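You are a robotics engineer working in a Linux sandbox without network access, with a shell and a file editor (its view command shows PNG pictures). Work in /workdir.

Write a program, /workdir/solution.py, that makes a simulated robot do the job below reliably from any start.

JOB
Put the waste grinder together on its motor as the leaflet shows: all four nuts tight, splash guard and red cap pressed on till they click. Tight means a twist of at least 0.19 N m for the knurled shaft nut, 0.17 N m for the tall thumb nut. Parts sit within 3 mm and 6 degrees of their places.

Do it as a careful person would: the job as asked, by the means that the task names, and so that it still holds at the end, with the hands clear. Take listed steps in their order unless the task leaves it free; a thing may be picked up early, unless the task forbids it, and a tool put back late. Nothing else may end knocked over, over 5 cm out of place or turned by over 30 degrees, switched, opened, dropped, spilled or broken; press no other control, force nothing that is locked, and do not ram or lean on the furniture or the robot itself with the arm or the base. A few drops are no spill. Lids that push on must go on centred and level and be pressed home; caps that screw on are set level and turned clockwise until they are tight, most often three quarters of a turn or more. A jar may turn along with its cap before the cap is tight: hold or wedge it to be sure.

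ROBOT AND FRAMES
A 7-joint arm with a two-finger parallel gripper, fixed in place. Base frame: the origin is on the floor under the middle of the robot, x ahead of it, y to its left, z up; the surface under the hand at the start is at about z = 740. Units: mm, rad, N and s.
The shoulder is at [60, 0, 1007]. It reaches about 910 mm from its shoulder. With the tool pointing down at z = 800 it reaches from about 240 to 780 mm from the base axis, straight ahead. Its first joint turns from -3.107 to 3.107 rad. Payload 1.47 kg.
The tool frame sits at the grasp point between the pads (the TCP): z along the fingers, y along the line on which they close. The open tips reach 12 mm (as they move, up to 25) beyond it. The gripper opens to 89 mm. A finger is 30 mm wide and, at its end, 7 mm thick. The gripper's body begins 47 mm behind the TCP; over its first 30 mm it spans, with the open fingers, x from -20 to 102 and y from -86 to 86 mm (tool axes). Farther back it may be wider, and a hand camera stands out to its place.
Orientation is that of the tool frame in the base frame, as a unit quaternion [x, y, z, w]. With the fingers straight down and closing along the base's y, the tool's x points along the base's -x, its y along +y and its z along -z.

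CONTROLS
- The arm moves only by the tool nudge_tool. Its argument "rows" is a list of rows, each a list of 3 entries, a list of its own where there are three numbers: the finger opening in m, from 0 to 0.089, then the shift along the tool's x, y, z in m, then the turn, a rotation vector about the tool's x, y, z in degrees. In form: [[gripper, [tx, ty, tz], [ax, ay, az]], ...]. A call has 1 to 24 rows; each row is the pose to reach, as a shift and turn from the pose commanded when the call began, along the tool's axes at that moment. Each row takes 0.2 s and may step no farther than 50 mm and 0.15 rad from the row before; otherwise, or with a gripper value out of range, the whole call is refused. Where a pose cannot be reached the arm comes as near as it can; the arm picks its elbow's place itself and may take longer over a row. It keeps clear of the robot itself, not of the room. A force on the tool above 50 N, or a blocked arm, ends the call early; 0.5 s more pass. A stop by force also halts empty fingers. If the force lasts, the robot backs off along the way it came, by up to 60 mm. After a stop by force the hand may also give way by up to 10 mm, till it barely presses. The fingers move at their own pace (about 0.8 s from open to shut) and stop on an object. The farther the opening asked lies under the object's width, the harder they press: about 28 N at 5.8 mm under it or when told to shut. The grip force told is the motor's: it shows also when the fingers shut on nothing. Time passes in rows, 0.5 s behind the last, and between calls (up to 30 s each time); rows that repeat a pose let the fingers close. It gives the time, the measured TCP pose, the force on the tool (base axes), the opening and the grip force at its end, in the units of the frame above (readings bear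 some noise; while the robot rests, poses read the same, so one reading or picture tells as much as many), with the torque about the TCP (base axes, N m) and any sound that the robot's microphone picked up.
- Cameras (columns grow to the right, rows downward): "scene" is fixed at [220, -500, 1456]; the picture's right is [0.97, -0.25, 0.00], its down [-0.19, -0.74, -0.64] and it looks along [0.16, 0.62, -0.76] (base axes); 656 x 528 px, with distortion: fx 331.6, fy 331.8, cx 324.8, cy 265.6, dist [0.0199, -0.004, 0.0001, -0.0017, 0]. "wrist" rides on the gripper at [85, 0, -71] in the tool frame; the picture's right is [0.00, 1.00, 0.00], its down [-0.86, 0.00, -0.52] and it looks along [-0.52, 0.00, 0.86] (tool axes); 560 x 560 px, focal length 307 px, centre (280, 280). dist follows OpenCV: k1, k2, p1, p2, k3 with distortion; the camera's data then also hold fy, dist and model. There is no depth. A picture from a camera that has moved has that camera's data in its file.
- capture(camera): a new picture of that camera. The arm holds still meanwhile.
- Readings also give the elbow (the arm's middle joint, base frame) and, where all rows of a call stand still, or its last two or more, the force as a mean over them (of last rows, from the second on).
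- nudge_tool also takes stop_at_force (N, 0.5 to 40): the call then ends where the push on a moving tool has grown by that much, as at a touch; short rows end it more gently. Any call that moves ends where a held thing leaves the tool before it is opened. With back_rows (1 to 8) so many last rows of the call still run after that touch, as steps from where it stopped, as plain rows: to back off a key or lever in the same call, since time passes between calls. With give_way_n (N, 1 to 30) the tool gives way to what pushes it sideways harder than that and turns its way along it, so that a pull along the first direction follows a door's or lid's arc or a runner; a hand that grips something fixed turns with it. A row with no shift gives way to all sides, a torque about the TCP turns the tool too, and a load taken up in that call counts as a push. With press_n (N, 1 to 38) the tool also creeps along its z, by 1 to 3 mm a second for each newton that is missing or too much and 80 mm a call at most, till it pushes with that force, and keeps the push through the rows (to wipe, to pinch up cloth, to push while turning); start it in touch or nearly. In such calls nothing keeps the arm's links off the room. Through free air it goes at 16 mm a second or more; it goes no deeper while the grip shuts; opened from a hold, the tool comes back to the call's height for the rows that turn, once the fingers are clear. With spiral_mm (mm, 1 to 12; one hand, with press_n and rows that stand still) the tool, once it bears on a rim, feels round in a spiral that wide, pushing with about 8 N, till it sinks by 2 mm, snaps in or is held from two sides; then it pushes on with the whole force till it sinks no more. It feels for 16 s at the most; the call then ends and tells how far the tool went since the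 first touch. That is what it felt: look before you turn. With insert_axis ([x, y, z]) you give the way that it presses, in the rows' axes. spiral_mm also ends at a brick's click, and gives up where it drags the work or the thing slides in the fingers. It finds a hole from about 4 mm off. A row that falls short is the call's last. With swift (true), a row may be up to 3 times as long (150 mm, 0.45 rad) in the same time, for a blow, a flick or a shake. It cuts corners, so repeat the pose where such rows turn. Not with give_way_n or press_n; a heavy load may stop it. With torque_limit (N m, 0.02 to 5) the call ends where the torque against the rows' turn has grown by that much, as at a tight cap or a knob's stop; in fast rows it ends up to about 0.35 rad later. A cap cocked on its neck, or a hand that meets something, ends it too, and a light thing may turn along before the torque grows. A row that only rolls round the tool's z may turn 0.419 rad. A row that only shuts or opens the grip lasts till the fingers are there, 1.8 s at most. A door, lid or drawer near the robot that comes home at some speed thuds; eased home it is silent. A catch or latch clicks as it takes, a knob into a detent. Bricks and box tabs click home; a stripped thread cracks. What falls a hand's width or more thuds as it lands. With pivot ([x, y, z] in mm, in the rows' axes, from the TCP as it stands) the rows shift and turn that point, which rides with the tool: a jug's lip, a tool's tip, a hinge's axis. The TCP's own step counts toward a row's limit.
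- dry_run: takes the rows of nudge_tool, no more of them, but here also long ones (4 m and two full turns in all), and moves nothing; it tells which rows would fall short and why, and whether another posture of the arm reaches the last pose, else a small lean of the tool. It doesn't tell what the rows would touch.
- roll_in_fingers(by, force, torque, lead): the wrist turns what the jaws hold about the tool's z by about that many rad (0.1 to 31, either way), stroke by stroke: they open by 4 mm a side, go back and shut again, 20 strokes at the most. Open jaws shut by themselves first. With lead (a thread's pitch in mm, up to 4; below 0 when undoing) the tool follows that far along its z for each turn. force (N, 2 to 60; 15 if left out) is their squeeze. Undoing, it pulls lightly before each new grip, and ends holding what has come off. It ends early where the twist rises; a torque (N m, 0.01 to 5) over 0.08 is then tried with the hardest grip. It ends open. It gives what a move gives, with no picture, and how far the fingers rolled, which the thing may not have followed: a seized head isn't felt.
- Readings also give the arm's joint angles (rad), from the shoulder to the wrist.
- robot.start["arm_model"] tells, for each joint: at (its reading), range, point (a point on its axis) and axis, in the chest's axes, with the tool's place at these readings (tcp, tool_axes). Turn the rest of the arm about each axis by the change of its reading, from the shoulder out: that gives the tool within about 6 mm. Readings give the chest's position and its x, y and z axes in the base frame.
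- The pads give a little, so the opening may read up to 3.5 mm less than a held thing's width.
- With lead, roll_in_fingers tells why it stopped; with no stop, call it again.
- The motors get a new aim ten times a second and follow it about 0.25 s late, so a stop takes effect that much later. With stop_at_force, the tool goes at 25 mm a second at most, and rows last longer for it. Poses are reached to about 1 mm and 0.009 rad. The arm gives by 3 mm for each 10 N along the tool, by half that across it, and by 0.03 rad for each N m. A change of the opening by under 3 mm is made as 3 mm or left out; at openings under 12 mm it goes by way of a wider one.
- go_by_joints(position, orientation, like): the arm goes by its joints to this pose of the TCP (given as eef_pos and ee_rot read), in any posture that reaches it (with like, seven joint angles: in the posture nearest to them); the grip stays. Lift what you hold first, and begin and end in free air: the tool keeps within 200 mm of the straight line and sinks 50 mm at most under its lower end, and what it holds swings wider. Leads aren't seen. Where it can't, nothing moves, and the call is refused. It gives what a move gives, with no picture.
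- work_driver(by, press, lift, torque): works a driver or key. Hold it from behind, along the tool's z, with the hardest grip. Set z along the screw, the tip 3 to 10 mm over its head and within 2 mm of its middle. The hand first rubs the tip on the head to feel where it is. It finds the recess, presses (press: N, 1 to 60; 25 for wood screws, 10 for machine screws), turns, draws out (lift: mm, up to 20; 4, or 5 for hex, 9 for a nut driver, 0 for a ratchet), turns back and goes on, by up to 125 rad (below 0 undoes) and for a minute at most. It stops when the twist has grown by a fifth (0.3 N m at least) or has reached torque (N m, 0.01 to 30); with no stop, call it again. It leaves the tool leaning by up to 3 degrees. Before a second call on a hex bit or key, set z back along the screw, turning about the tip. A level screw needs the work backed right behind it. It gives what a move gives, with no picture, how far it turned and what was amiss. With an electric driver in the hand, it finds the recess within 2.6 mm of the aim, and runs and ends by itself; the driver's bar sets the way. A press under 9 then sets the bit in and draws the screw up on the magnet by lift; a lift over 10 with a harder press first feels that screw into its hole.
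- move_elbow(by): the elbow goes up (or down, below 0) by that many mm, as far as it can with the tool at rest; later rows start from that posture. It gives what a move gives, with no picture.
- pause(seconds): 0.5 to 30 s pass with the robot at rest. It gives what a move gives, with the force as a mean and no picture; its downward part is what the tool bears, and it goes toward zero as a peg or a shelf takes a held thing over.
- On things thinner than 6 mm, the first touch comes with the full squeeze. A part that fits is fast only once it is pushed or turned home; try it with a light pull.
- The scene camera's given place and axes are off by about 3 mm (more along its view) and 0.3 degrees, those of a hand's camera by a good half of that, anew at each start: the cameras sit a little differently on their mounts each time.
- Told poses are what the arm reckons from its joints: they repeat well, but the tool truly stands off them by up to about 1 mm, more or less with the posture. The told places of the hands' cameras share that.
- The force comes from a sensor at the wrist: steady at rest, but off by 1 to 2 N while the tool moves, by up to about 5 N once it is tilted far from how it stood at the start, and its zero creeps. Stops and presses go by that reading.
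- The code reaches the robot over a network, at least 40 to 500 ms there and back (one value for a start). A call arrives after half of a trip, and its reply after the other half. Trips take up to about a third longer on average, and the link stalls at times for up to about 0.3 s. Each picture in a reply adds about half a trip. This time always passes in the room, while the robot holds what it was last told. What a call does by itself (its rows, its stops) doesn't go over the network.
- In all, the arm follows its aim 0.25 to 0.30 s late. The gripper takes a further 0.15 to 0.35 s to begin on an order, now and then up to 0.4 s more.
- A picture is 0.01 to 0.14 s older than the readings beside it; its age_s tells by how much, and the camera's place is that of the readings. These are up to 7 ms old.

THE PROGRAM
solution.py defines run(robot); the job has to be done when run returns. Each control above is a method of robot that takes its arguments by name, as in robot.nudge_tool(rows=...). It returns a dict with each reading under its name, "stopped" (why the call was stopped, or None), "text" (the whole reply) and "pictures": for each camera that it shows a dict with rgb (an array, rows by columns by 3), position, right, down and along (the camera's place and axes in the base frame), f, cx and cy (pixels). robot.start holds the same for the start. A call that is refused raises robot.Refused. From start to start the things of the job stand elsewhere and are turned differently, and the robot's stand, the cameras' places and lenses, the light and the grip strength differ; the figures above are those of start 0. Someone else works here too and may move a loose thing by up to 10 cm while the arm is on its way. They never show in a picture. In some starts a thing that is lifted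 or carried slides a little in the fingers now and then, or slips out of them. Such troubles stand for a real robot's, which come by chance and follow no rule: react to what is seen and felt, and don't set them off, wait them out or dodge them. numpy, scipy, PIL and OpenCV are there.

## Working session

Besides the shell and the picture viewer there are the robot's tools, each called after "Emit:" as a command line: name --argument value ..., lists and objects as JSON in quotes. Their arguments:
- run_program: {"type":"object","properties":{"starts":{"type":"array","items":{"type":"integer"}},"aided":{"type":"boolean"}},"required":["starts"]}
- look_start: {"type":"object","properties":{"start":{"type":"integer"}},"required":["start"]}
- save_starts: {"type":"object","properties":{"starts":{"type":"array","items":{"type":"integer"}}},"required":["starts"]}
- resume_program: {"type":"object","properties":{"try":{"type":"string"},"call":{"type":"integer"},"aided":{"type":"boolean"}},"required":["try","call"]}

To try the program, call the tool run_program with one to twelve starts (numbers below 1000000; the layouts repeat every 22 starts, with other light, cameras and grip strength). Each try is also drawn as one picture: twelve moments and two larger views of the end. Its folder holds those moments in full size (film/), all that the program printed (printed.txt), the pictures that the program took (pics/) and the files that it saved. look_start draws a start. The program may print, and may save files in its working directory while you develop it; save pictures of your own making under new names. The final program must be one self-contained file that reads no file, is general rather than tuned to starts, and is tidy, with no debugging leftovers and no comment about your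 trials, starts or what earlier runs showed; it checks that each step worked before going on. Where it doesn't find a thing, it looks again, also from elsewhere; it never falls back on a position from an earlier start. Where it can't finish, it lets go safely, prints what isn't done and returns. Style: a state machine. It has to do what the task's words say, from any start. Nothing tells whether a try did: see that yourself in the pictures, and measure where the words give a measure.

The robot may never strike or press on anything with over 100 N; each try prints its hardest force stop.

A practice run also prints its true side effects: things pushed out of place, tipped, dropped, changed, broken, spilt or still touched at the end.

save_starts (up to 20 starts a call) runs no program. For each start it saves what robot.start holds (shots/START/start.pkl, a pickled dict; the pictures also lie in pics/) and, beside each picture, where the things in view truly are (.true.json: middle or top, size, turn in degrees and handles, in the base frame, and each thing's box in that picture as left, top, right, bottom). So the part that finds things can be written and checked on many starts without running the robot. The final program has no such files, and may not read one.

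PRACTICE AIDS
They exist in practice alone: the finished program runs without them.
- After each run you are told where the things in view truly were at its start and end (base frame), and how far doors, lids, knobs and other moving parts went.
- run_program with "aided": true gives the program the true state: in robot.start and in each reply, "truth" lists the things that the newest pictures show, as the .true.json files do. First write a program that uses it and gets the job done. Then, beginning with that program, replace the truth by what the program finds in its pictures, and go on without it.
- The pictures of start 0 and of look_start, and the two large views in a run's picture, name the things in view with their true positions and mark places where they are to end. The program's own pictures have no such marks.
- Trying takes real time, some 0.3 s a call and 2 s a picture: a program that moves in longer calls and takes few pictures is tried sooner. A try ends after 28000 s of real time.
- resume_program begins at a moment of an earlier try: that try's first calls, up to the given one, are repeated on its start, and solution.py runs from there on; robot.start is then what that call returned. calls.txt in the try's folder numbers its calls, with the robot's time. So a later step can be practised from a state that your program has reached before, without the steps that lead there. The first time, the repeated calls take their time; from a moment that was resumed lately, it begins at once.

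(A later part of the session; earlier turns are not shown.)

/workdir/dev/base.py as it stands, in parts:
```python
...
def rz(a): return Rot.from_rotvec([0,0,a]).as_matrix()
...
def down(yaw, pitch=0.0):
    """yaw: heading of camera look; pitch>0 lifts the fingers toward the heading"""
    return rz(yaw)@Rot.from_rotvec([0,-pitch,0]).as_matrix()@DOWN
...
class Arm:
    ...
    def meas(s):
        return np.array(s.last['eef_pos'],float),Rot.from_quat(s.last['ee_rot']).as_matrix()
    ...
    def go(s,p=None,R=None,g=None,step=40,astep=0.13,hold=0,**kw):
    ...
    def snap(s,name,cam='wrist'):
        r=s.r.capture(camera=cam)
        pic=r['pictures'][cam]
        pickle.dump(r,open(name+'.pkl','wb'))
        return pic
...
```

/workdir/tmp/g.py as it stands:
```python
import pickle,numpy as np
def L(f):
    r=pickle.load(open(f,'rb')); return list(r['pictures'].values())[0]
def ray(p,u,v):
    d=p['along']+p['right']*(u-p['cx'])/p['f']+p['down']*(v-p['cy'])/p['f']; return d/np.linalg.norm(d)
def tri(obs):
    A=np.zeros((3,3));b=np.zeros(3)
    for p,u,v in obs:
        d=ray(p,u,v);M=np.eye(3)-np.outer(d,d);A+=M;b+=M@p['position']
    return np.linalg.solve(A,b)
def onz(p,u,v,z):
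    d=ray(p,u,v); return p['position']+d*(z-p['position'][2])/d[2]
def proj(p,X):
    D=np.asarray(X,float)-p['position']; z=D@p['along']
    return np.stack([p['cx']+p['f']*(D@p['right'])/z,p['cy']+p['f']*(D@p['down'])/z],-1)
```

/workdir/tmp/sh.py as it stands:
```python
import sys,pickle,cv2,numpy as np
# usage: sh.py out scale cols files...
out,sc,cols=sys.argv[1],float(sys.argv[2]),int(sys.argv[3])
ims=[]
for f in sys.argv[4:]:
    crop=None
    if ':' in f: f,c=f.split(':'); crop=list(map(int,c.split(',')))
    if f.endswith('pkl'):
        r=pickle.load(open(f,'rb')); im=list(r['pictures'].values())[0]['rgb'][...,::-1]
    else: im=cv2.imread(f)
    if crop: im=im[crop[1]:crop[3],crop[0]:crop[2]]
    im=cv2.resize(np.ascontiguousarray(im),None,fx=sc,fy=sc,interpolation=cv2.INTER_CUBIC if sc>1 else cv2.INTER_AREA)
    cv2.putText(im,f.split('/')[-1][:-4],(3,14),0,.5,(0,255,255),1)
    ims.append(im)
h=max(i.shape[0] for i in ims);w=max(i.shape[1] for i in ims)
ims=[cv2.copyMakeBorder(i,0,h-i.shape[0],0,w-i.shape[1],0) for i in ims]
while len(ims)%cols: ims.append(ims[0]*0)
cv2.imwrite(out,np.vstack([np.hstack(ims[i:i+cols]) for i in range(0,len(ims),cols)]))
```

View /workdir/tmp/a.png

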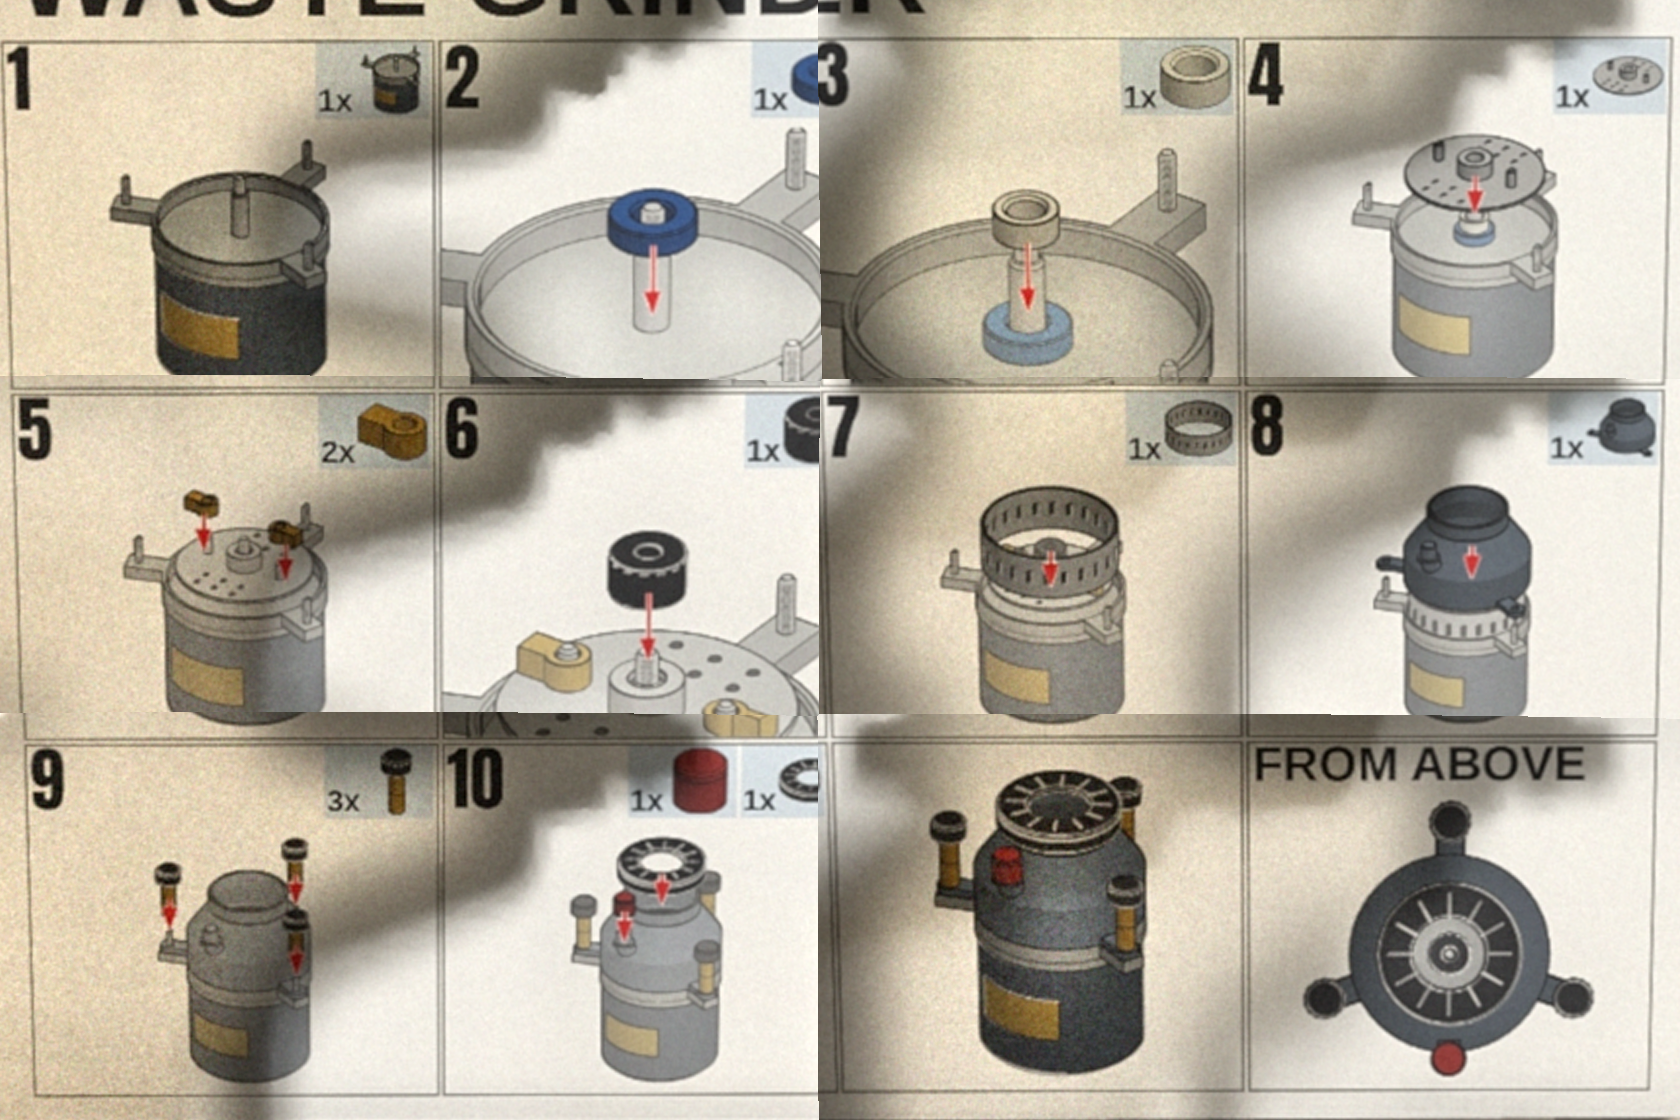

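View /workdir/tmp/b.png

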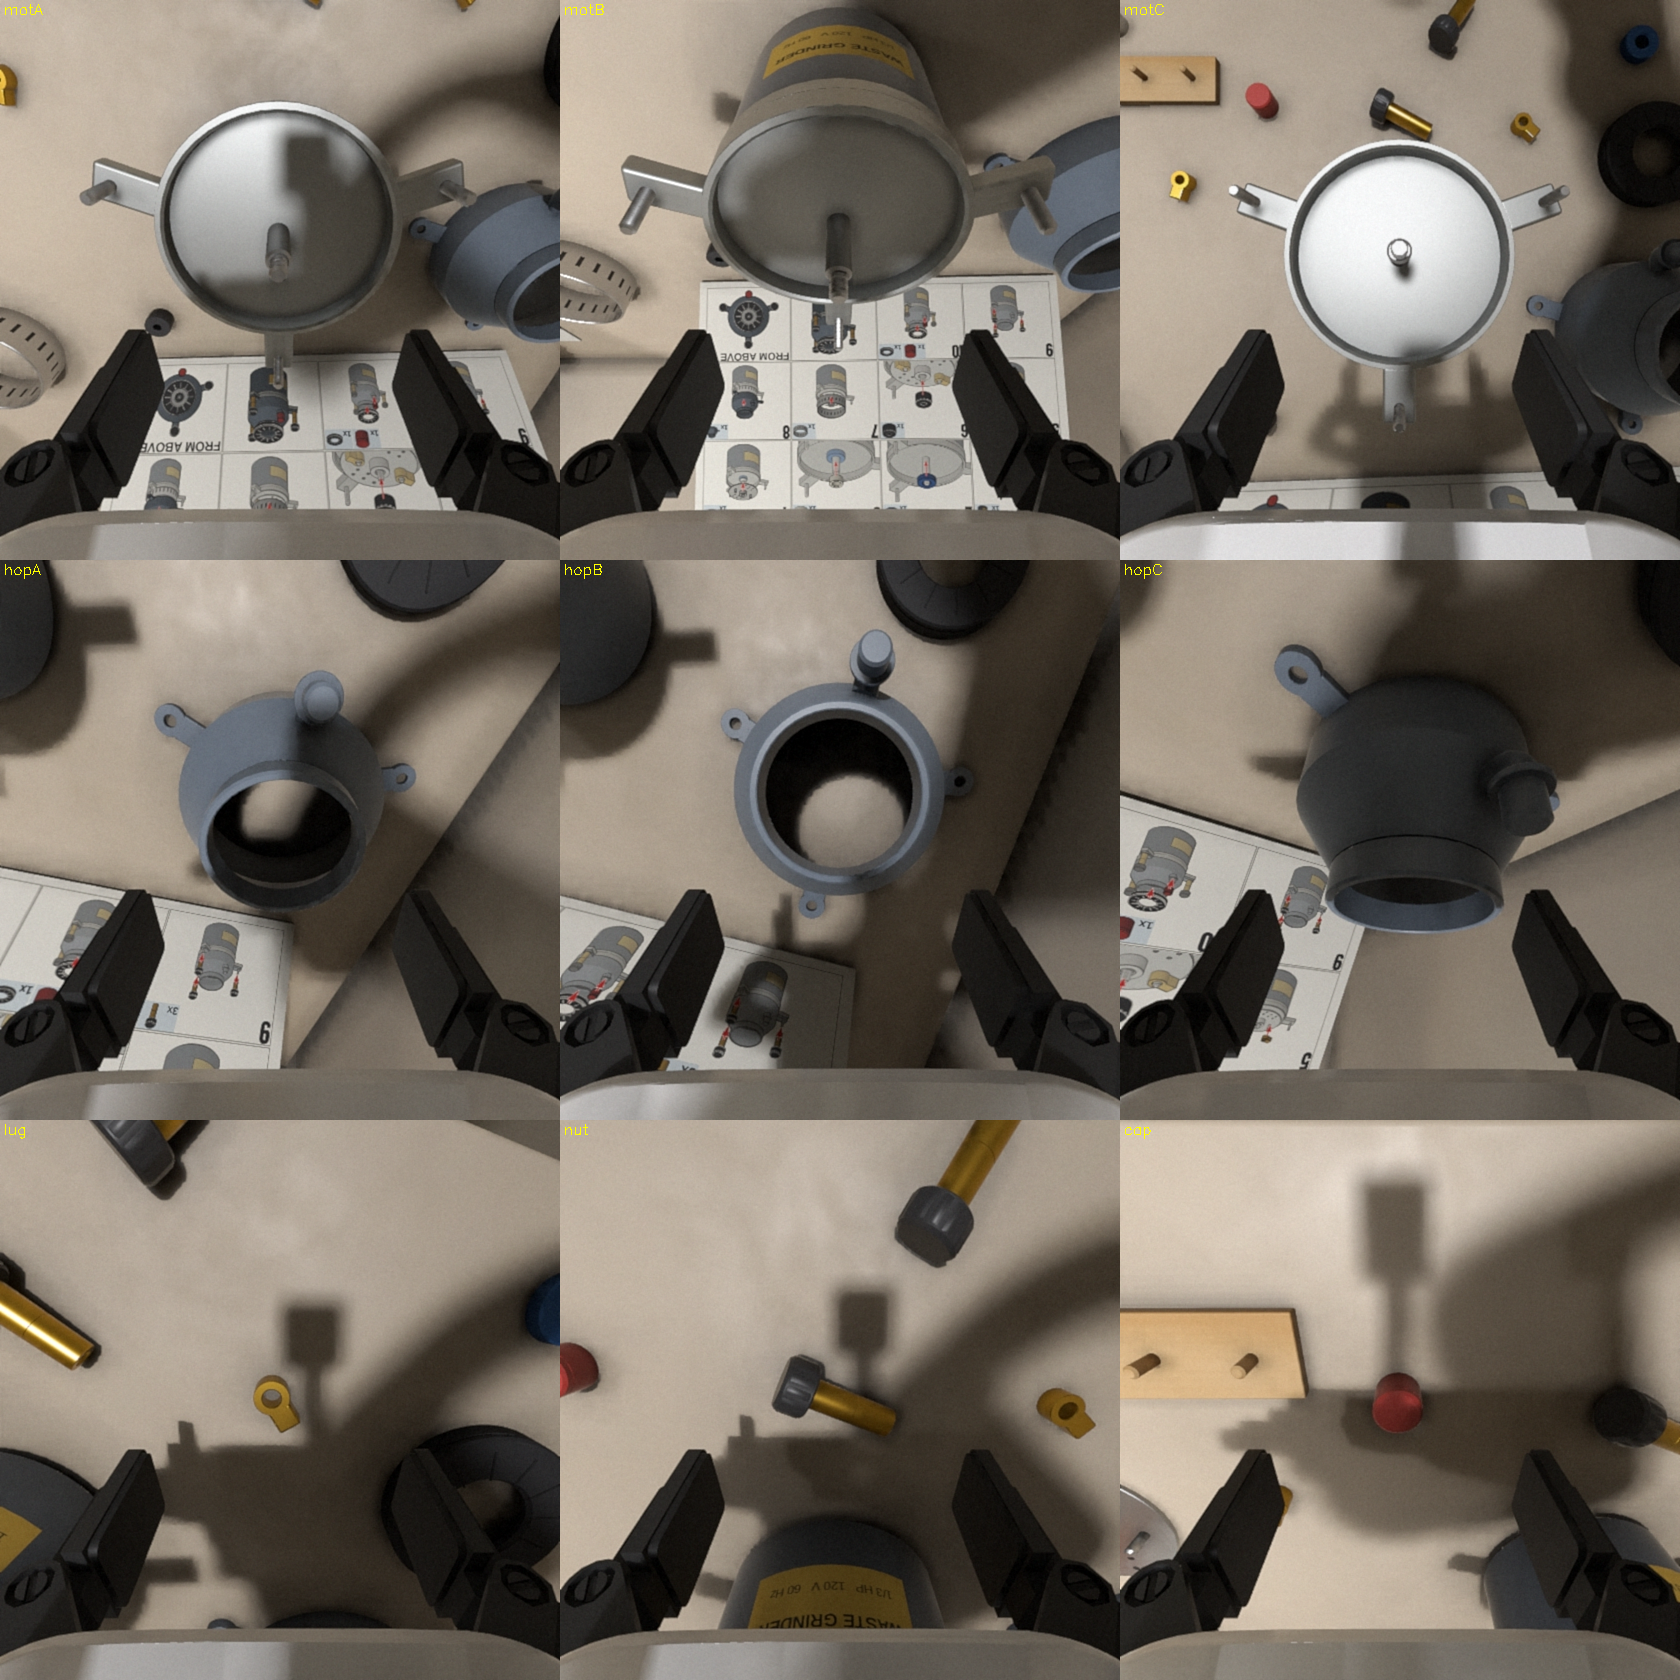

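```bash
cd /workdir; python3 tmp/sh.py tmp/b.png 1.5 3 runs/005_start0/{holder,plate,plateB,ring,kn}.pkl:110,130,450,470 runs/005_start0/guard.pkl:110,0,450,340; sed -n 1,60p runs/005_start0/printed.txt | cut -c1-180 | grep -n -i -B1 -A1 stop | head -30
```

```text
19-look None [407. 279. 969.] [399.6, 276.0, 933.4] [-1.087, -1.581, 1.121, 2.243, 1.374, 1.785, 2.628]
20:STOP stopped in row 3: the arm was blocked (forearm on something outside); the commanded pose is now the measured one
21-look guard [407. 279. 799.] [404.1, 276.4, 903.3] [-1.075, -1.602, 1.194, 2.271, 1.431, 1.744, 2.632]
22:STOP stopped in row 2: the arm was blocked (forearm on something outside); the commanded pose is now the measured one
23-look None [315. 271. 965.] [314.9, 270.9, 964.5] [-1.082, -1.414, 1.073, 2.093, 1.07, 2.082, 2.662]
24:STOP stopped in row 4: the arm was blocked; the commanded pose is now the measured one
25-look seal [315. 271. 790.] [314.2, 272.1, 906.5] [-1.04, -1.492, 1.182, 2.192, 1.175, 2.012, 2.662]
```

View /workdir/tmp/b.png

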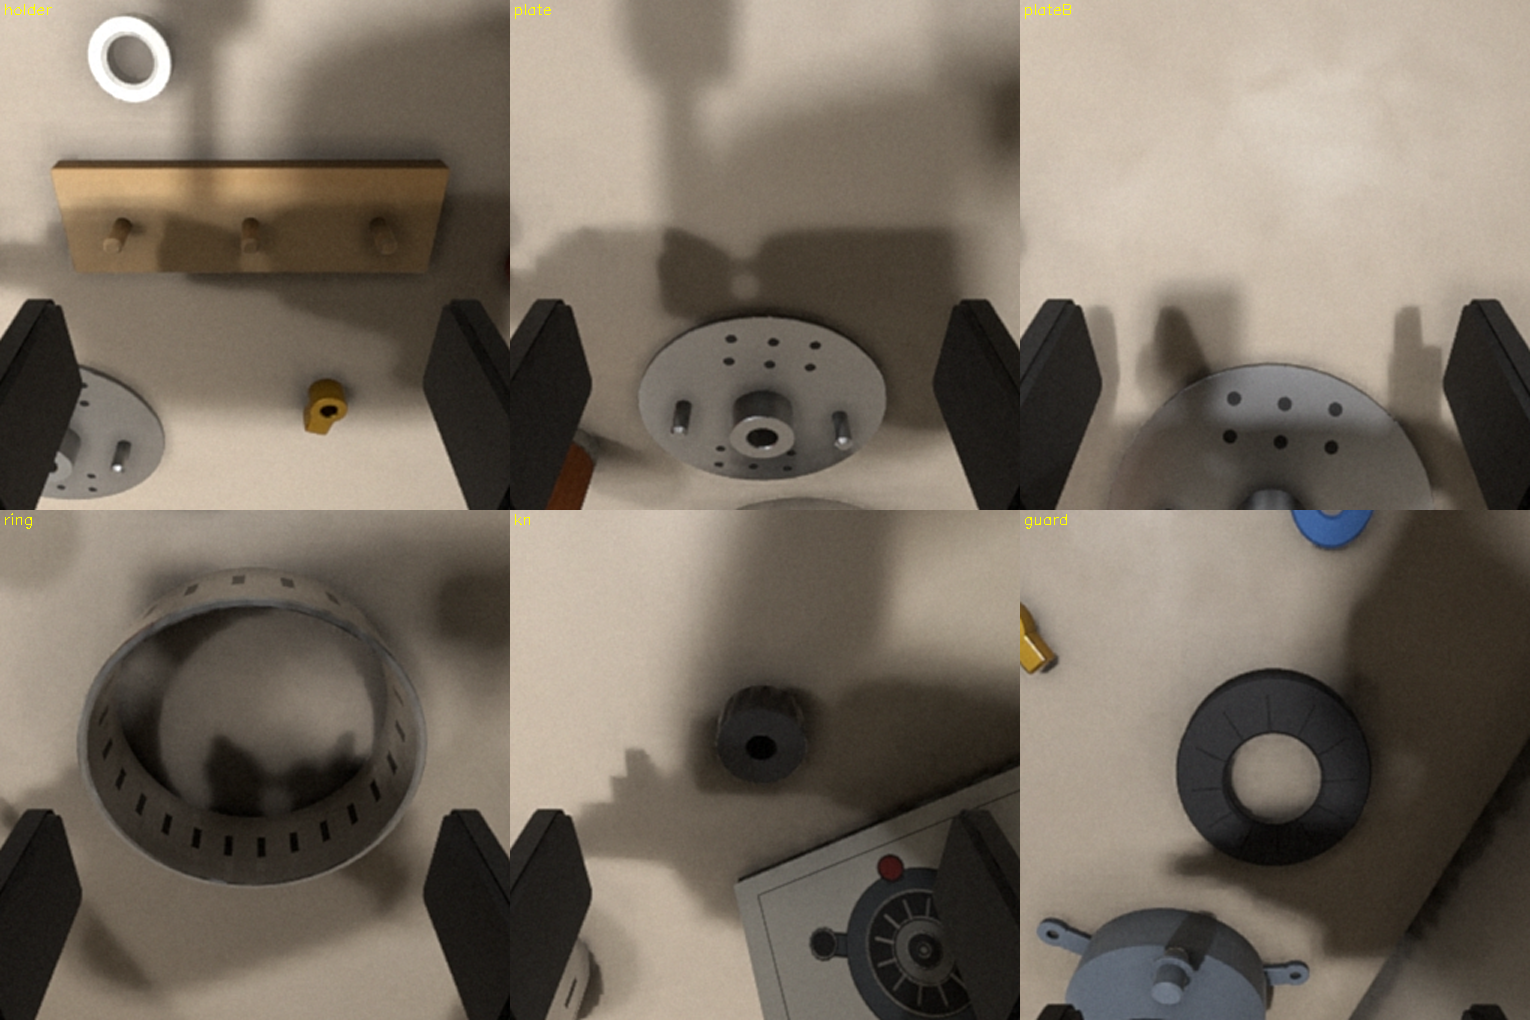

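View /workdir/runs/005_start0/film.png

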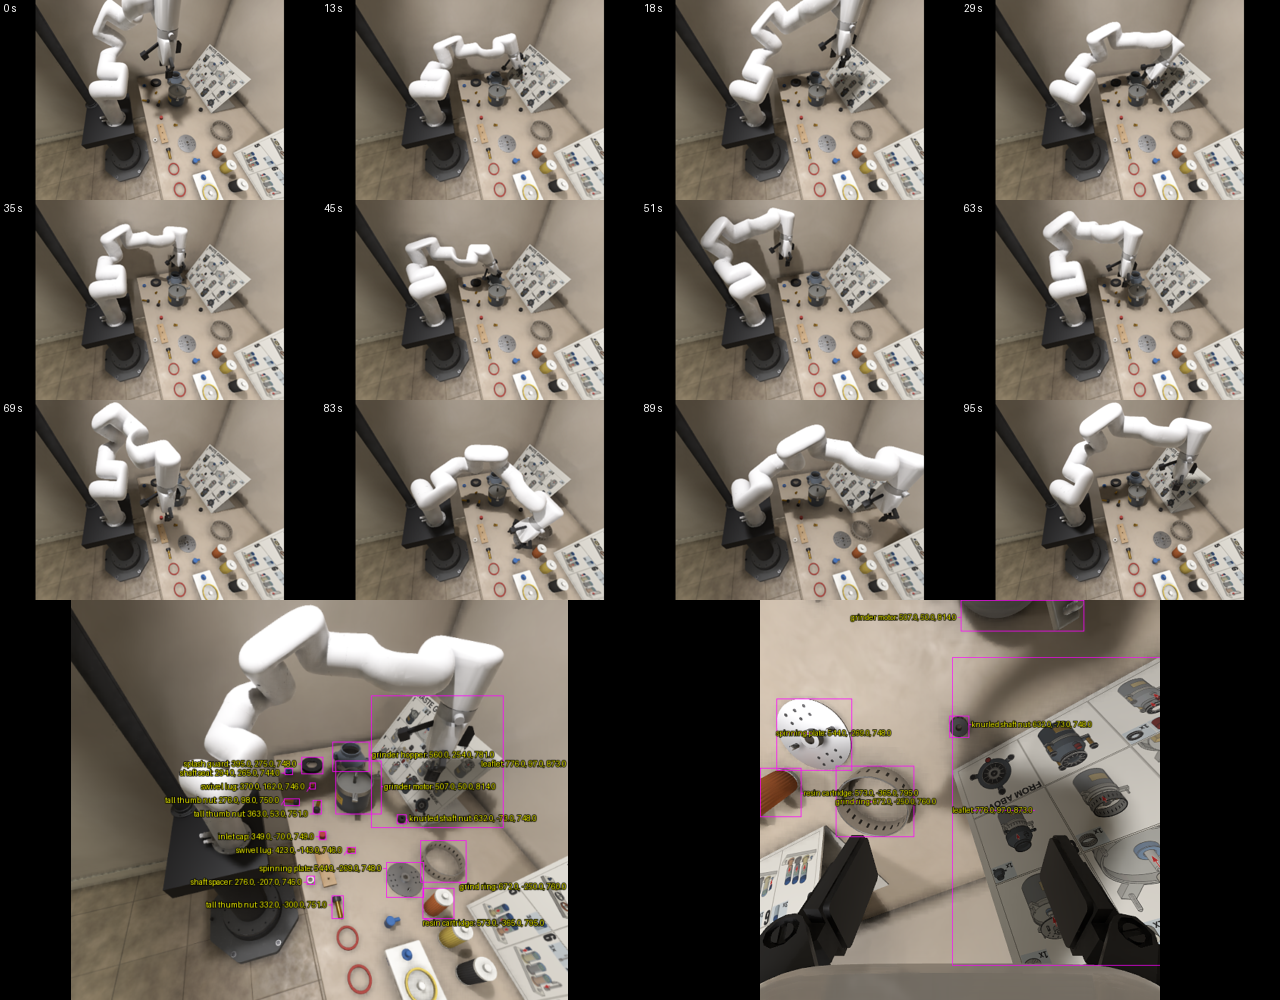

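Emit:
save_starts --starts '[40,41,42,43,44,45,46,47,48,49,50,51,52,53,54,55,56,57,58,59]'

```text
shots/40: start.pkl, pics/000_scene.true.json, pics/000_wrist.true.json
shots/41: start.pkl, pics/000_scene.true.json, pics/000_wrist.true.json
shots/42: start.pkl, pics/000_scene.true.json, pics/000_wrist.true.json
shots/43: start.pkl, pics/000_scene.true.json, pics/000_wrist.true.json
shots/44: start.pkl, pics/000_scene.true.json, pics/000_wrist.true.json
shots/45: start.pkl, pics/000_scene.true.json, pics/000_wrist.true.json
shots/46: start.pkl, pics/000_scene.true.json, pics/000_wrist.true.json
shots/47: start.pkl, pics/000_scene.true.json, pics/000_wrist.true.json
shots/48: start.pkl, pics/000_scene.true.json, pics/000_wrist.true.json
shots/49: start.pkl, pics/000_scene.true.json, pics/000_wrist.true.json
shots/50: start.pkl, pics/000_scene.true.json, pics/000_wrist.true.json
shots/51: start.pkl, pics/000_scene.true.json, pics/000_wrist.true.json
shots/52: start.pkl, pics/000_scene.true.json, pics/000_wrist.true.json
shots/53: start.pkl, pics/000_scene.true.json, pics/000_wrist.true.json
shots/54: start.pkl, pics/000_scene.true.json, pics/000_wrist.true.json
shots/55: start.pkl, pics/000_scene.true.json, pics/000_wrist.true.json
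shots/56: start.pkl, pics/000_scene.true.json, pics/000_wrist.true.json
shots/57: start.pkl, pics/000_scene.true.json, pics/000_wrist.true.json
shots/58: start.pkl, pics/000_scene.true.json, pics/000_wrist.true.json
shots/59: start.pkl, pics/000_scene.true.json, pics/000_wrist.true.json
```

Emit:
save_starts --starts '[60,61,62,63,64,65,66,67,68,69,70,71,72,73,74,75,76,77,78,79]'

```text
shots/60: start.pkl, pics/000_scene.true.json, pics/000_wrist.true.json
shots/61: start.pkl, pics/000_scene.true.json, pics/000_wrist.true.json
shots/62: start.pkl, pics/000_scene.true.json, pics/000_wrist.true.json
shots/63: start.pkl, pics/000_scene.true.json, pics/000_wrist.true.json
shots/64: start.pkl, pics/000_scene.true.json, pics/000_wrist.true.json
shots/65: start.pkl, pics/000_scene.true.json, pics/000_wrist.true.json
shots/66: start.pkl, pics/000_scene.true.json, pics/000_wrist.true.json
shots/67: start.pkl, pics/000_scene.true.json, pics/000_wrist.true.json
shots/68: start.pkl, pics/000_scene.true.json, pics/000_wrist.true.json
shots/69: start.pkl, pics/000_scene.true.json, pics/000_wrist.true.json
shots/70: start.pkl, pics/000_scene.true.json, pics/000_wrist.true.json
shots/71: start.pkl, pics/000_scene.true.json, pics/000_wrist.true.json
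shots/72: start.pkl, pics/000_scene.true.json, pics/000_wrist.true.json
shots/73: start.pkl, pics/000_scene.true.json, pics/000_wrist.true.json
shots/74: start.pkl, pics/000_scene.true.json, pics/000_wrist.true.json
shots/75: start.pkl, pics/000_scene.true.json, pics/000_wrist.true.json
shots/76: start.pkl, pics/000_scene.true.json, pics/000_wrist.true.json
shots/77: start.pkl, pics/000_scene.true.json, pics/000_wrist.true.json
shots/78: start.pkl, pics/000_scene.true.json, pics/000_wrist.true.json
shots/79: start.pkl, pics/000_scene.true.json, pics/000_wrist.true.json
```

```bash
cd /workdir; cat > tmp/lay.py <<'E'
import pickle, json, numpy as np
LAY={}
for i in range(80):
    th=LAY.setdefault(i%22,{})
    for c in ['scene','wrist']:
        for t in json.load(open(f'shots/{i}/pics/000_{c}.true.json'))['things']:
            th[(t['name'],tuple(t['centre']))]=t
pickle.dump({k:list(v.values()) for k,v in LAY.items()},open('tmp/lay.pkl','wb'))
for i,th in LAY.items():
    m=[t for t in th.values() if t['name']=='grinder motor']
    if not m: print(i,'no motor'); continue
    m=m[0]; a=np.radians(m['yaw']+90); R=np.array([[np.cos(a),np.sin(a)],[-np.sin(a),np.cos(a)]])
    f=lambda p:'%d,%d'%tuple(R@(np.array(p[:2])-m['centre'][:2]))
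    sn=lambda n:{'tall thumb nut':'T','knurled shaft nut':'kn','swivel lug':'L'}.get(n,n.split()[-1][:4])
    print(i,int(m['yaw']+90),'base',f([60,0]),'|',' '.join(f"{sn(t['name'])} {f(t['centre'])}" for k,t in sorted(th.items()) if t is not m))
for i in range(0,80):
    s=pickle.load(open(f'shots/{i}/start.pkl','rb'))
    if abs(s['joint angles'][2])>0.3 or i<3: print(i,s['joint angles'],s['elbow'],s['eef_pos'],round(s['pictures']['wrist']['f']))
E
python3 tmp/lay.py
```

```text
0 0 base -447,-50 | ring 165,-300 hopp 53,203 hopp 53,204 cap -158,-121 cap -158,-120 kn 125,-124 kn 125,-123 hold -179,-225 seal -213,215 seal -212,215 spac -231,-257 plat -58,-319 guar -112,225 L -137,112 L -84,-193 T -231,48 T -175,-350 T -144,2 T -144,3
1 45 base -665,-92 | ring 122,-296 hopp 0,210 cap -132,74 kn -144,-51 hold -179,-224 seal -229,-87 spac 144,31 plat -41,-188 guar -173,258 L -222,-13 L -244,-135 T -181,48 T -80,-333 T 4,-369
2 45 base -565,-42 | ring 94,-299 hopp 40,215 seal -174,-424 cap -147,113 elbo -52,-420 kn 111,-108 hold -179,-224 seal -187,-44 spac -173,-100 plat -56,-270 guar -166,211 L -219,-103 L -120,-93 T -150,40 T -17,-157 T -177,-333
3 0 base -447,-150 | ring 101,-229 hopp 70,246 hopp 71,246 seal -174,-425 cap -144,-133 cap -144,-132 elbo -52,-420 kn 114,-117 hold -179,-225 cart 66,-415 seal -197,33 spac -186,129 plat -63,-207 guar -128,253 L -217,229 L -138,48 L -138,49 T -247,-353 T -247,-352 T -179,-84 T -179,-83 T -165,-356
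4 0 base -447,-250 | ring 101,-287 hopp 89,212 hopp 89,213 cap 125,-58 cap 125,-57 kn -240,-199 hold -179,-225 seal -221,169 seal -221,170 spac -169,-102 plat -37,-184 guar -109,236 L -135,-40 L -130,139 T -157,39 T -133,-34 T -26,-315
5 no motor
6 0 base -547,-50 | ring 102,-277 hopp 57,211 cap -195,93 kn -212,13 hold -178,-225 hold -177,-225 seal -48,-134 seal -47,-133 spac 148,19 plat -78,-251 guar -130,258 guar -129,258 L -197,-46 L -182,-327 L -181,-327 T -225,-231 T -146,113 T -112,-18
7 0 base -447,-350 | ring 104,-192 ring 104,-191 hopp 45,237 hopp 46,236 seal -174,-425 cap 109,-33 cap 109,-32 elbo -52,-420 kn -182,-77 kn -182,-76 hold -179,-225 cart 66,-415 seal -128,133 spac -244,198 plat -33,-311 plat -33,-310 guar -153,242 guar -152,242 L -129,-278 L -2,-213 T -177,-328 T -150,26 T -122,-215
8 0 base -447,0 | ring 93,-196 hopp 78,232 cap -180,109 kn -110,75 hold -179,-225 cart 66,-415 seal -216,169 spac -44,238 plat -45,-285 guar -157,272 L -148,-97 L -55,170 T -207,-7 T -165,-325 T -28,-176
9 45 base -564,-142 | ring 121,-309 hopp 70,216 cap -120,62 kn 142,-30 seal -128,-90 spac 168,26 plat -43,-234 guar -92,214 L -199,118 L -185,-41 T -212,55 T -86,-345 T 132,-190
10 45 base -515,7 | ring 76,-173 hopp 73,210 seal -174,-424 seal -175,-511 cap 125,-26 elbo -52,-420 kn -120,-90 leaf 308,-107 hold -179,-224 seal -180,190 spac -120,106 plat -63,-196 guar -190,303 L -159,59 L -55,162 T -149,-36 T -210,-121 T -96,-335
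11 45 base -665,-142 | ring 99,-218 hopp 62,216 seal -174,-424 cap -206,77 elbo -52,-420 kn -127,82 hold -179,-224 seal -171,-17 spac -28,-127 plat -79,-231 guar -179,258 L -241,129 L -197,-359 T -173,129 T -213,-117 T -118,-338
12 45 base -515,-142 | ring 75,-188 hopp 60,213 cap -72,173 kn -231,11 hold -179,-224 cart 65,-414 seal -203,113 spac -190,-93 plat -74,-194 guar -211,246 L -125,152 L -120,-339 T -149,108 T -181,20 T -123,-71
13 45 base -514,-42 | ring 95,-218 hopp 60,212 cap -196,29 elbo -52,-420 kn -116,-318 leaf 277,94 hold -194,-229 seal -118,-98 spac -166,-65 plat -58,-210 guar -152,174 guar -151,175 L -144,54 L -142,-13 T -210,-91 T -164,-196 T 14,-342
14 45 base -564,-142 | ring 84,-197 hopp 77,236 cap -214,301 elbo -52,-420 kn -113,26 hold -179,-224 cart 65,-415 seal -222,168 spac -190,-2 plat -56,-213 guar -111,172 L -136,82 L -183,-366 T -147,-74 T -242,-176 T 77,-313
15 -45 base -565,42 | ring 102,-187 hopp 67,206 moto 0,0 cap -179,311 kn -234,27 seal -161,50 seal -162,50 spac -237,-323 plat -53,-286 guar -178,211 L -123,-55 L -122,-54 L -133,2 T -171,-340 T -193,-217 T -52,-131 T -51,-130
16 45 base -615,-91 | ring 107,-173 hopp 103,210 cap -37,126 kn -165,-127 hold -179,-224 seal -129,-27 spac 2,-137 plat -50,-268 guar -150,270 L -81,188 L -201,-17 T -206,41 T -120,-102 T -94,-152
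17 45 base -615,-42 | ring 85,-241 hopp 62,207 cap -158,-16 kn -183,-89 seal -161,131 spac -231,-156 plat -60,-210 guar -141,258 L -169,66 L -70,139 T -123,-238 T -196,-346 T -62,-335
18 0 base -447,-250 | ring -63,-316 hopp 61,241 cap 139,-71 elbo -52,-420 kn 49,-294 hold -179,-225 cart 66,-415 seal -220,180 spac -195,308 plat -20,-168 guar -120,213 L -193,22 L 114,20 T -213,-62 T -152,-105 T -132,-23
19 0 base -547,0 | ring 113,-204 hopp 30,201 hopp 31,200 seal -174,-425 cap -120,222 kn -158,-117 kn -157,-117 hold -179,-225 seal -114,64 spac -181,-36 plat -59,-210 guar -221,272 L -179,96 L -161,40 T -151,-37 T -78,-325 T -78,-324 T -50,-122
20 45 base -565,-42 | ring 87,-272 hopp 45,210 cap -123,-89 kn -106,185 hold -179,-224 seal -173,155 spac -222,-89 plat -87,-294 guar -146,289 L -115,57 L -121,-5 T -180,34 T -113,-173 T -14,-178
21 0 base -497,-150 | ring 108,-213 ring 109,-213 hopp 75,212 cap -203,45 kn -216,109 seal -228,265 spac -114,123 plat -51,-185 guar -107,230 L -204,156 L -121,-35 L -121,-34 T -174,-29 T -12,-337 T 145,-49
0 [-1.833, -1.239, 0.726, 2.046, 0.799, 2.07, 2.049] [162.1, 245.9, 1139.1] [372.8, -39.2, 1104.5] 307
1 [1.065, -0.314, 0.009, 1.868, 0.003, 1.587, -2.068] [40.0, -35.0, 1301.9] [238.8, 331.9, 1139.0] 307
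2 [1.522, -0.386, 0.003, 2.101, 0.002, 1.426, -1.618] [57.0, -62.0, 1297.9] [76.5, 364.0, 1078.6] 307
3 [1.487, -0.644, -0.763, 1.798, -0.442, 1.817, -2.423] [84.1, -148.0, 1263.9] [399.7, 85.2, 1168.6] 307
8 [1.251, -0.834, -0.754, 1.969, -0.552, 1.812, -2.599] [34.2, -193.0, 1232.0] [391.4, -24.7, 1131.3] 307
10 [-0.625, -0.374, 0.335, 2.019, 0.12, 1.478, 2.82] [21.0, 49.8, 1297.8] [425.8, -76.3, 1095.9] 307
13 [0.995, -0.592, -0.307, 2.187, -0.169, 1.525, -2.398] [7.0, -111.0, 1278.1] [325.6, 165.6, 1091.8] 307
23 [1.508, -0.539, -0.922, 1.738, -0.428, 1.733, -2.553] [93.9, -126.1, 1274.9] [447.1, 70.5, 1153.2] 307
28 [1.555, -0.698, -0.974, 1.745, -0.576, 1.794, -2.576] [101.0, -166.1, 1251.0] [457.1, 10.4, 1143.4] 307
29 [1.447, -0.749, -0.724, 1.906, -0.483, 1.813, -2.396] [73.0, -173.9, 1248.1] [385.8, 65.9, 1150.4] 307
32 [1.573, -0.962, -0.859, 1.925, -0.705, 1.878, -2.41] [99.9, -221.0, 1202.9] [419.5, -0.5, 1116.4] 307
35 [1.318, -0.321, -0.7, 1.901, -0.206, 1.489, -2.48] [79.0, -61.1, 1298.0] [424.0, 186.2, 1099.8] 307
40 [1.18, -0.623, -0.599, 2.059, -0.335, 1.614, -2.484] [36.0, -137.1, 1270.0] [379.2, 97.4, 1111.9] 307
41 [-0.911, -0.18, 0.447, 1.782, 0.077, 1.524, 2.667] [74.1, 18.0, 1304.1] [452.1, -168.5, 1117.4] 307
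42 [1.098, -0.51, -0.429, 1.995, -0.204, 1.618, -2.435] [33.0, -99.9, 1285.9] [358.7, 157.2, 1130.5] 307
46 [1.035, -0.288, -0.417, 2.007, -0.117, 1.4, -2.489] [58.9, -42.9, 1301.8] [404.0, 209.4, 1072.4] 307
49 [1.403, -0.773, -0.869, 2.042, -0.569, 1.648, -2.492] [70.1, -183.9, 1241.0] [423.1, 32.2, 1085.6] 307
50 [-1.599, -0.761, 0.747, 1.944, 0.499, 1.78, 2.246] [100.9, 173.0, 1246.0] [377.5, -113.4, 1136.1] 307
51 [1.566, -0.85, -0.752, 1.838, -0.579, 1.93, -2.358] [95.1, -195.0, 1229.1] [389.7, 38.9, 1164.5] 307
52 [1.326, -0.906, -0.778, 2.114, -0.597, 1.733, -2.466] [46.0, -209.9, 1217.0] [388.7, 6.8, 1089.1] 307
59 [1.604, -1.051, -0.565, 1.913, -0.578, 2.121, -2.171] [96.0, -231.1, 1191.0] [319.7, 20.3, 1179.2] 307
63 [1.091, -0.424, -0.426, 2.039, -0.169, 1.494, -2.429] [44.2, -78.1, 1293.9] [372.6, 188.8, 1097.3] 307
64 [1.428, -0.665, -0.803, 1.766, -0.478, 1.841, -2.534] [76.1, -156.0, 1260.1] [414.6, 36.0, 1170.9] 307
66 [1.183, -0.56, -0.517, 2.042, -0.265, 1.597, -2.416] [40.1, -118.0, 1278.9] [364.4, 143.7, 1116.4] 307
67 [1.384, -0.78, -0.733, 2.035, -0.497, 1.719, -2.407] [61.1, -182.0, 1242.9] [386.8, 61.8, 1114.4] 307
69 [-1.571, -0.731, 0.723, 1.957, 0.464, 1.756, 2.243] [95.1, 166.1, 1251.1] [371.1, -124.8, 1136.0] 307
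72 [1.422, -0.96, -0.792, 2.058, -0.644, 1.812, -2.423] [65.1, -222.1, 1205.0] [392.0, 2.2, 1100.9] 307
74 [1.073, -0.73, -0.361, 2.037, -0.241, 1.794, -2.403] [0.7, -148.0, 1258.0] [302.2, 105.0, 1160.7] 307
```

```bash
cd /workdir; cat > tmp/kin.py <<'E'
import pickle,numpy as np
from scipy.spatial.transform import Rotation as Rot
np.set_printoptions(precision=3,suppress=True)
for i in (0,1,5,50):
    s=pickle.load(open(f'shots/{i}/start.pkl','rb')); m=s['arm_model']
    R=np.eye(3);t=np.zeros(3);P=[];A=[]
    for p,a,q in zip(m['point'],m['axis'],m['at']):
        p=np.array(p);a=np.array(a);a/=np.linalg.norm(a)
        P.append(R@p+t);A.append(R@a)
        r=Rot.from_rotvec(-q*a).as_matrix(); t=t+R@(p-r@p);R=R@r
    if i<2: print(np.hstack([P,A]))
    print(R@m['tcp']+t,(R@np.array(m['tool_axes']).T).ravel(),m['range'][3])
fs=[];
for i in range(80):
    s=pickle.load(open(f'shots/{i}/start.pkl','rb')); w=s['pictures']['wrist']; R=Rot.from_quat(s['ee_rot']).as_matrix()
    fs.append([w['f'],w['cx'],w['cy'],'dist' in w,*(R.T@(w['position']-s['eef_pos'])),*(R.T@w['along']),w['rgb'].shape[0]])
fs=np.array(fs,float);print(fs.mean(0),fs.std(0))
E
python3 tmp/kin.py; ls -la --time-style=full-iso runs/005_start0 | head -8; cat > tmp/f.py <<'E'
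import pickle,cv2,numpy as np
ims=[]
for i in range(12):
    s=pickle.load(open(f'shots/{i}/start.pkl','rb')); ims.append(cv2.resize(s['pictures']['wrist']['rgb'][310:400,100:190,::-1].copy(),None,fx=2.5,fy=2.5))
cv2.imwrite('tmp/a.png',np.vstack([np.hstack(ims[:6]),np.hstack(ims[6:])]))
E
python3 tmp/f.py; cd tmp; python3 -c "
from g import *
a=L('../runs/005_start0/hopA.pkl');print(onz(a,555,105,740),onz(a,290,500,740))
a=pickle.load(open('../shots/0/start.pkl','rb'))['pictures']['wrist'];print(onz(a,100,53,740),onz(a,500,53,740))
"
```

```text
[[ 60.      0.      0.      0.      0.      1.   ]
 [ 60.      0.      0.     -0.      1.      0.   ]
 [ 59.991   0.026 293.039   0.      0.      1.   ]
 [112.513   0.042 292.982  -0.      1.     -0.   ]
 [ 34.98    0.024 635.488   0.      0.      1.   ]
 [ 34.98    0.024 635.488  -0.      1.     -0.   ]
 [-41.047   0.005 732.53    0.      0.      1.   ]]
[-41.056   0.029 882.331] [-1.  0.  0. -0. -1.  0.  0.  0.  1.] [-0.05236, 3.15905]
[[ 60.      0.      0.      0.      0.      1.   ]
 [ 60.      0.      0.     -0.      1.      0.   ]
 [ 60.002  -0.009 293.042  -0.      0.      1.   ]
 [112.501  -0.01  293.018   0.      1.     -0.   ]
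 [ 35.002   0.011 635.536  -0.      0.      1.   ]
 [ 35.002   0.011 635.536  -0.      1.     -0.   ]
 [-40.967   0.048 732.482  -0.      0.      1.   ]]
[-40.943   0.036 882.282] [-1. -0. -0.  0. -1.  0. -0.  0.  1.] [-0.05236, 3.15905]
[-41.073   0.09  882.29 ] [-1. -0.  0.  0. -1.  0.  0.  0.  1.] [-0.05236, 3.15905]
[-41.094  -0.093 882.145] [-1.  0.  0. -0. -1. -0.  0. -0.  1.] [-0.05236, 3.15905]
[307.1   280.    280.      0.     85.033  -0.032 -70.269  -0.517   0.
   0.856 560.   ] [0.    0.    0.    0.    0.27  0.277 0.172 0.001 0.001 0.001 0.   ]
total 21568
drwxr-xr-x 4 agent agent    4096 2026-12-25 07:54:52.314052122 +0000 .
drwxr-xr-x 5 agent agent    4096 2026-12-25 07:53:09.390047781 +0000 ..
-rw-r--r-- 1 agent agent    1577 1970-01-01 00:00:00.000000000 +0000 calls.txt
-rw-r--r-- 1 agent agent  943451 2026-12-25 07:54:14.990880959 +0000 cap.pkl
drwxr-xr-x 2 agent agent    4096 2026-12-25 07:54:52.306052122 +0000 film
-rw-r--r-- 1 agent agent 1236082 1970-01-01 00:00:00.000000000 +0000 film.png
-rw-r--r-- 1 agent agent  943322 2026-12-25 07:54:00.901792081 +0000 guard.pkl
[434.39573581 380.18107765 740.        ] [925.52712704 380.00330093 740.        ]
[ 248.58238143 -244.86204596  740.        ] [248.45366149 211.88147702 740.        ]
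```

View /workdir/tmp/a.png

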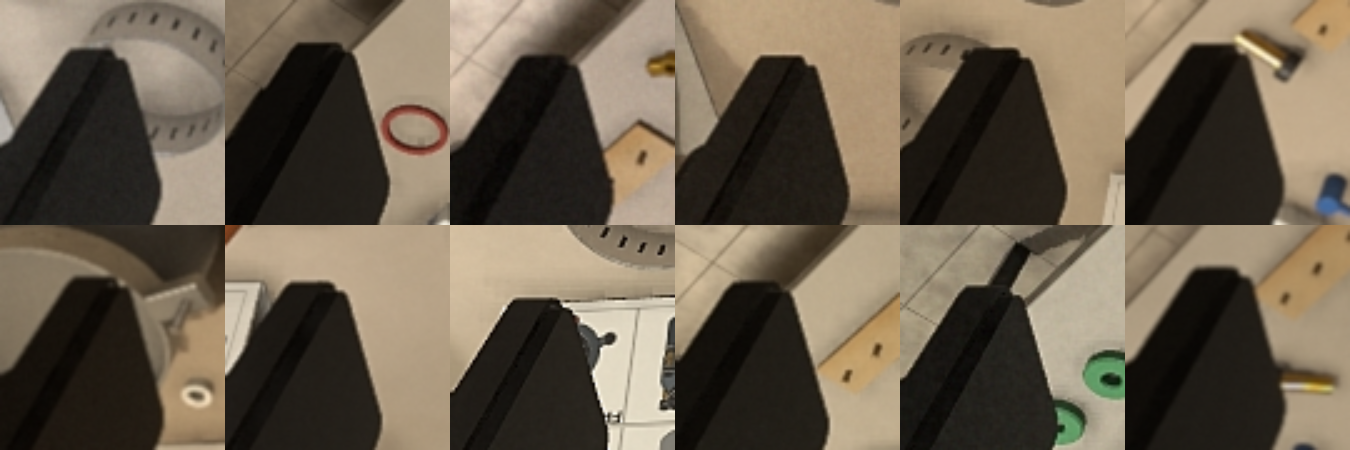

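```bash
cd /workdir; cat >> dev/base.py <<'E'
SH=np.array([60.,0,1007]); L1,L2=math.hypot(52.5,293),math.hypot(77.5,342.5); A1,A2=math.atan2(52.5,293),math.atan2(-77.5,342.5)
def ry(a): return Rot.from_rotvec([0,a,0]).as_matrix()
def ik(p,R):
    M=R@np.diag([-1.,-1,1]); z=R[:,2]
    d=p-SH; u=np.array([-d[0],-d[1],0.]); u-=z*(u@z); u/=np.linalg.norm(u)
    for _ in range(30):
        W=d-246.8*z+76*u
        q1=math.atan2(W[1],W[0]); rho=math.hypot(W[0],W[1])
        c=(W@W-L1*L1-L2*L2)/(2*L1*L2); b=math.acos(np.clip(c,-1,1))
        q2=math.atan2(rho,W[2])-math.atan2(L2*math.sin(b),L1+L2*math.cos(b))-A1; q4=b+A1-A2
        F=rz(q1)@ry(q2+q4); N=F.T@M
        sg=1 if N[0,2]>=0 else -1
        q5=math.atan2(sg*N[1,2],sg*N[0,2]); q6=sg*math.acos(np.clip(N[2,2],-1,1)); q7=math.atan2(sg*N[2,1],-sg*N[2,0])
        u=u+(F@rz(q5)@ry(q6))[:,0]; u/=np.linalg.norm(u)
    return [q1,q2,0,q4,q5,q6,q7],c
def jump(s,p,R):
    p=np.array(p,float); q,c=ik(p,R)
    try:
        t=s.last['t']
        s.last=s.r.go_by_joints(position=list(p),orientation=list(Rot.from_matrix(R).as_quat()),like=q)
        print('jump',np.round(q,2),s.last['joint angles'],np.round(s.last['eef_pos']-p,1),round(s.last['t']-t,1),s.last['stopped'])
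        s.p,s.R=s.meas()
    except s.r.Refused as e: print('REFUSED',e)
Arm.jump=jump
def out(az,lean=0,spin=0):
    """camera outward; lean tips the fingers outward"""
    return down(az+math.pi+spin,-lean)
E
cat > dev/e1.py <<'E'
def run(robot):
    a=Arm(robot)
    a.jump([450,0,1100],out(0)); print(a.last['text'])
    # gripper shape
    sc=robot.start['pictures']['scene']
    a.jump([300,-330,1150],out(-0.9))
    for k,(R,g) in enumerate([(out(-0.25),89),(out(-0.25-math.pi/2),89),(out(-0.25-math.pi/2),30),(out(-0.25-math.pi/2),0)]):
        a.go([270,-310,1130],R,g,hold=5); a.snap(f'grip{k}','scene');a.snap(f'gripw{k}')
    a.jump([450,-130,950],out(0))
    for g in (89,60,40,30,20,10,0):
        a.go([520,-130,780],out(0),g,hold=5)
        r=a.go([520,-130,745],step=1.5,stop_at_force=3)
        print(g,r['opening'],r['eef_pos'],r['contact_force'],r['t'])
        r=a.go(a.p+[0,0,0],hold=3);print('   ',r['eef_pos'],r['contact_force'],r['t'])
        a.go([520,-130,780])
    a.go([520,-130,980],g=89)
    k=0
    for spin in (0,1.2,2.4,-2.4,-1.2):
        a.jump([507,50,930],out(0,0,spin)); a.snap(f'm{k}'); k+=1
    for spin in (0,2,-2):
        a.jump([507,50,1000],out(0,0,spin)); a.snap(f'm{k}'); k+=1
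    a.jump([507,50,980],out(0,0,0));a.go([507,50,980],out(0,0,0))
    for sp in (1.4,2.8,0,-2.8,0):
        r=a.go(R=out(0,0,sp*.5));r=a.go(R=out(0,0,sp));print(sp,r['joint angles'],r['elbow'])
    a.go([400,50,980],g=0);a.go([420,50,850])
    r=a.go([440,50,850],step=1,stop_at_force=25);print(r['text'])
    a.go([400,50,850]);a.go([400,50,1000]); a.snap('end')
E
cat dev/base.py dev/e1.py > solution.py
```

```text
(no output)
```

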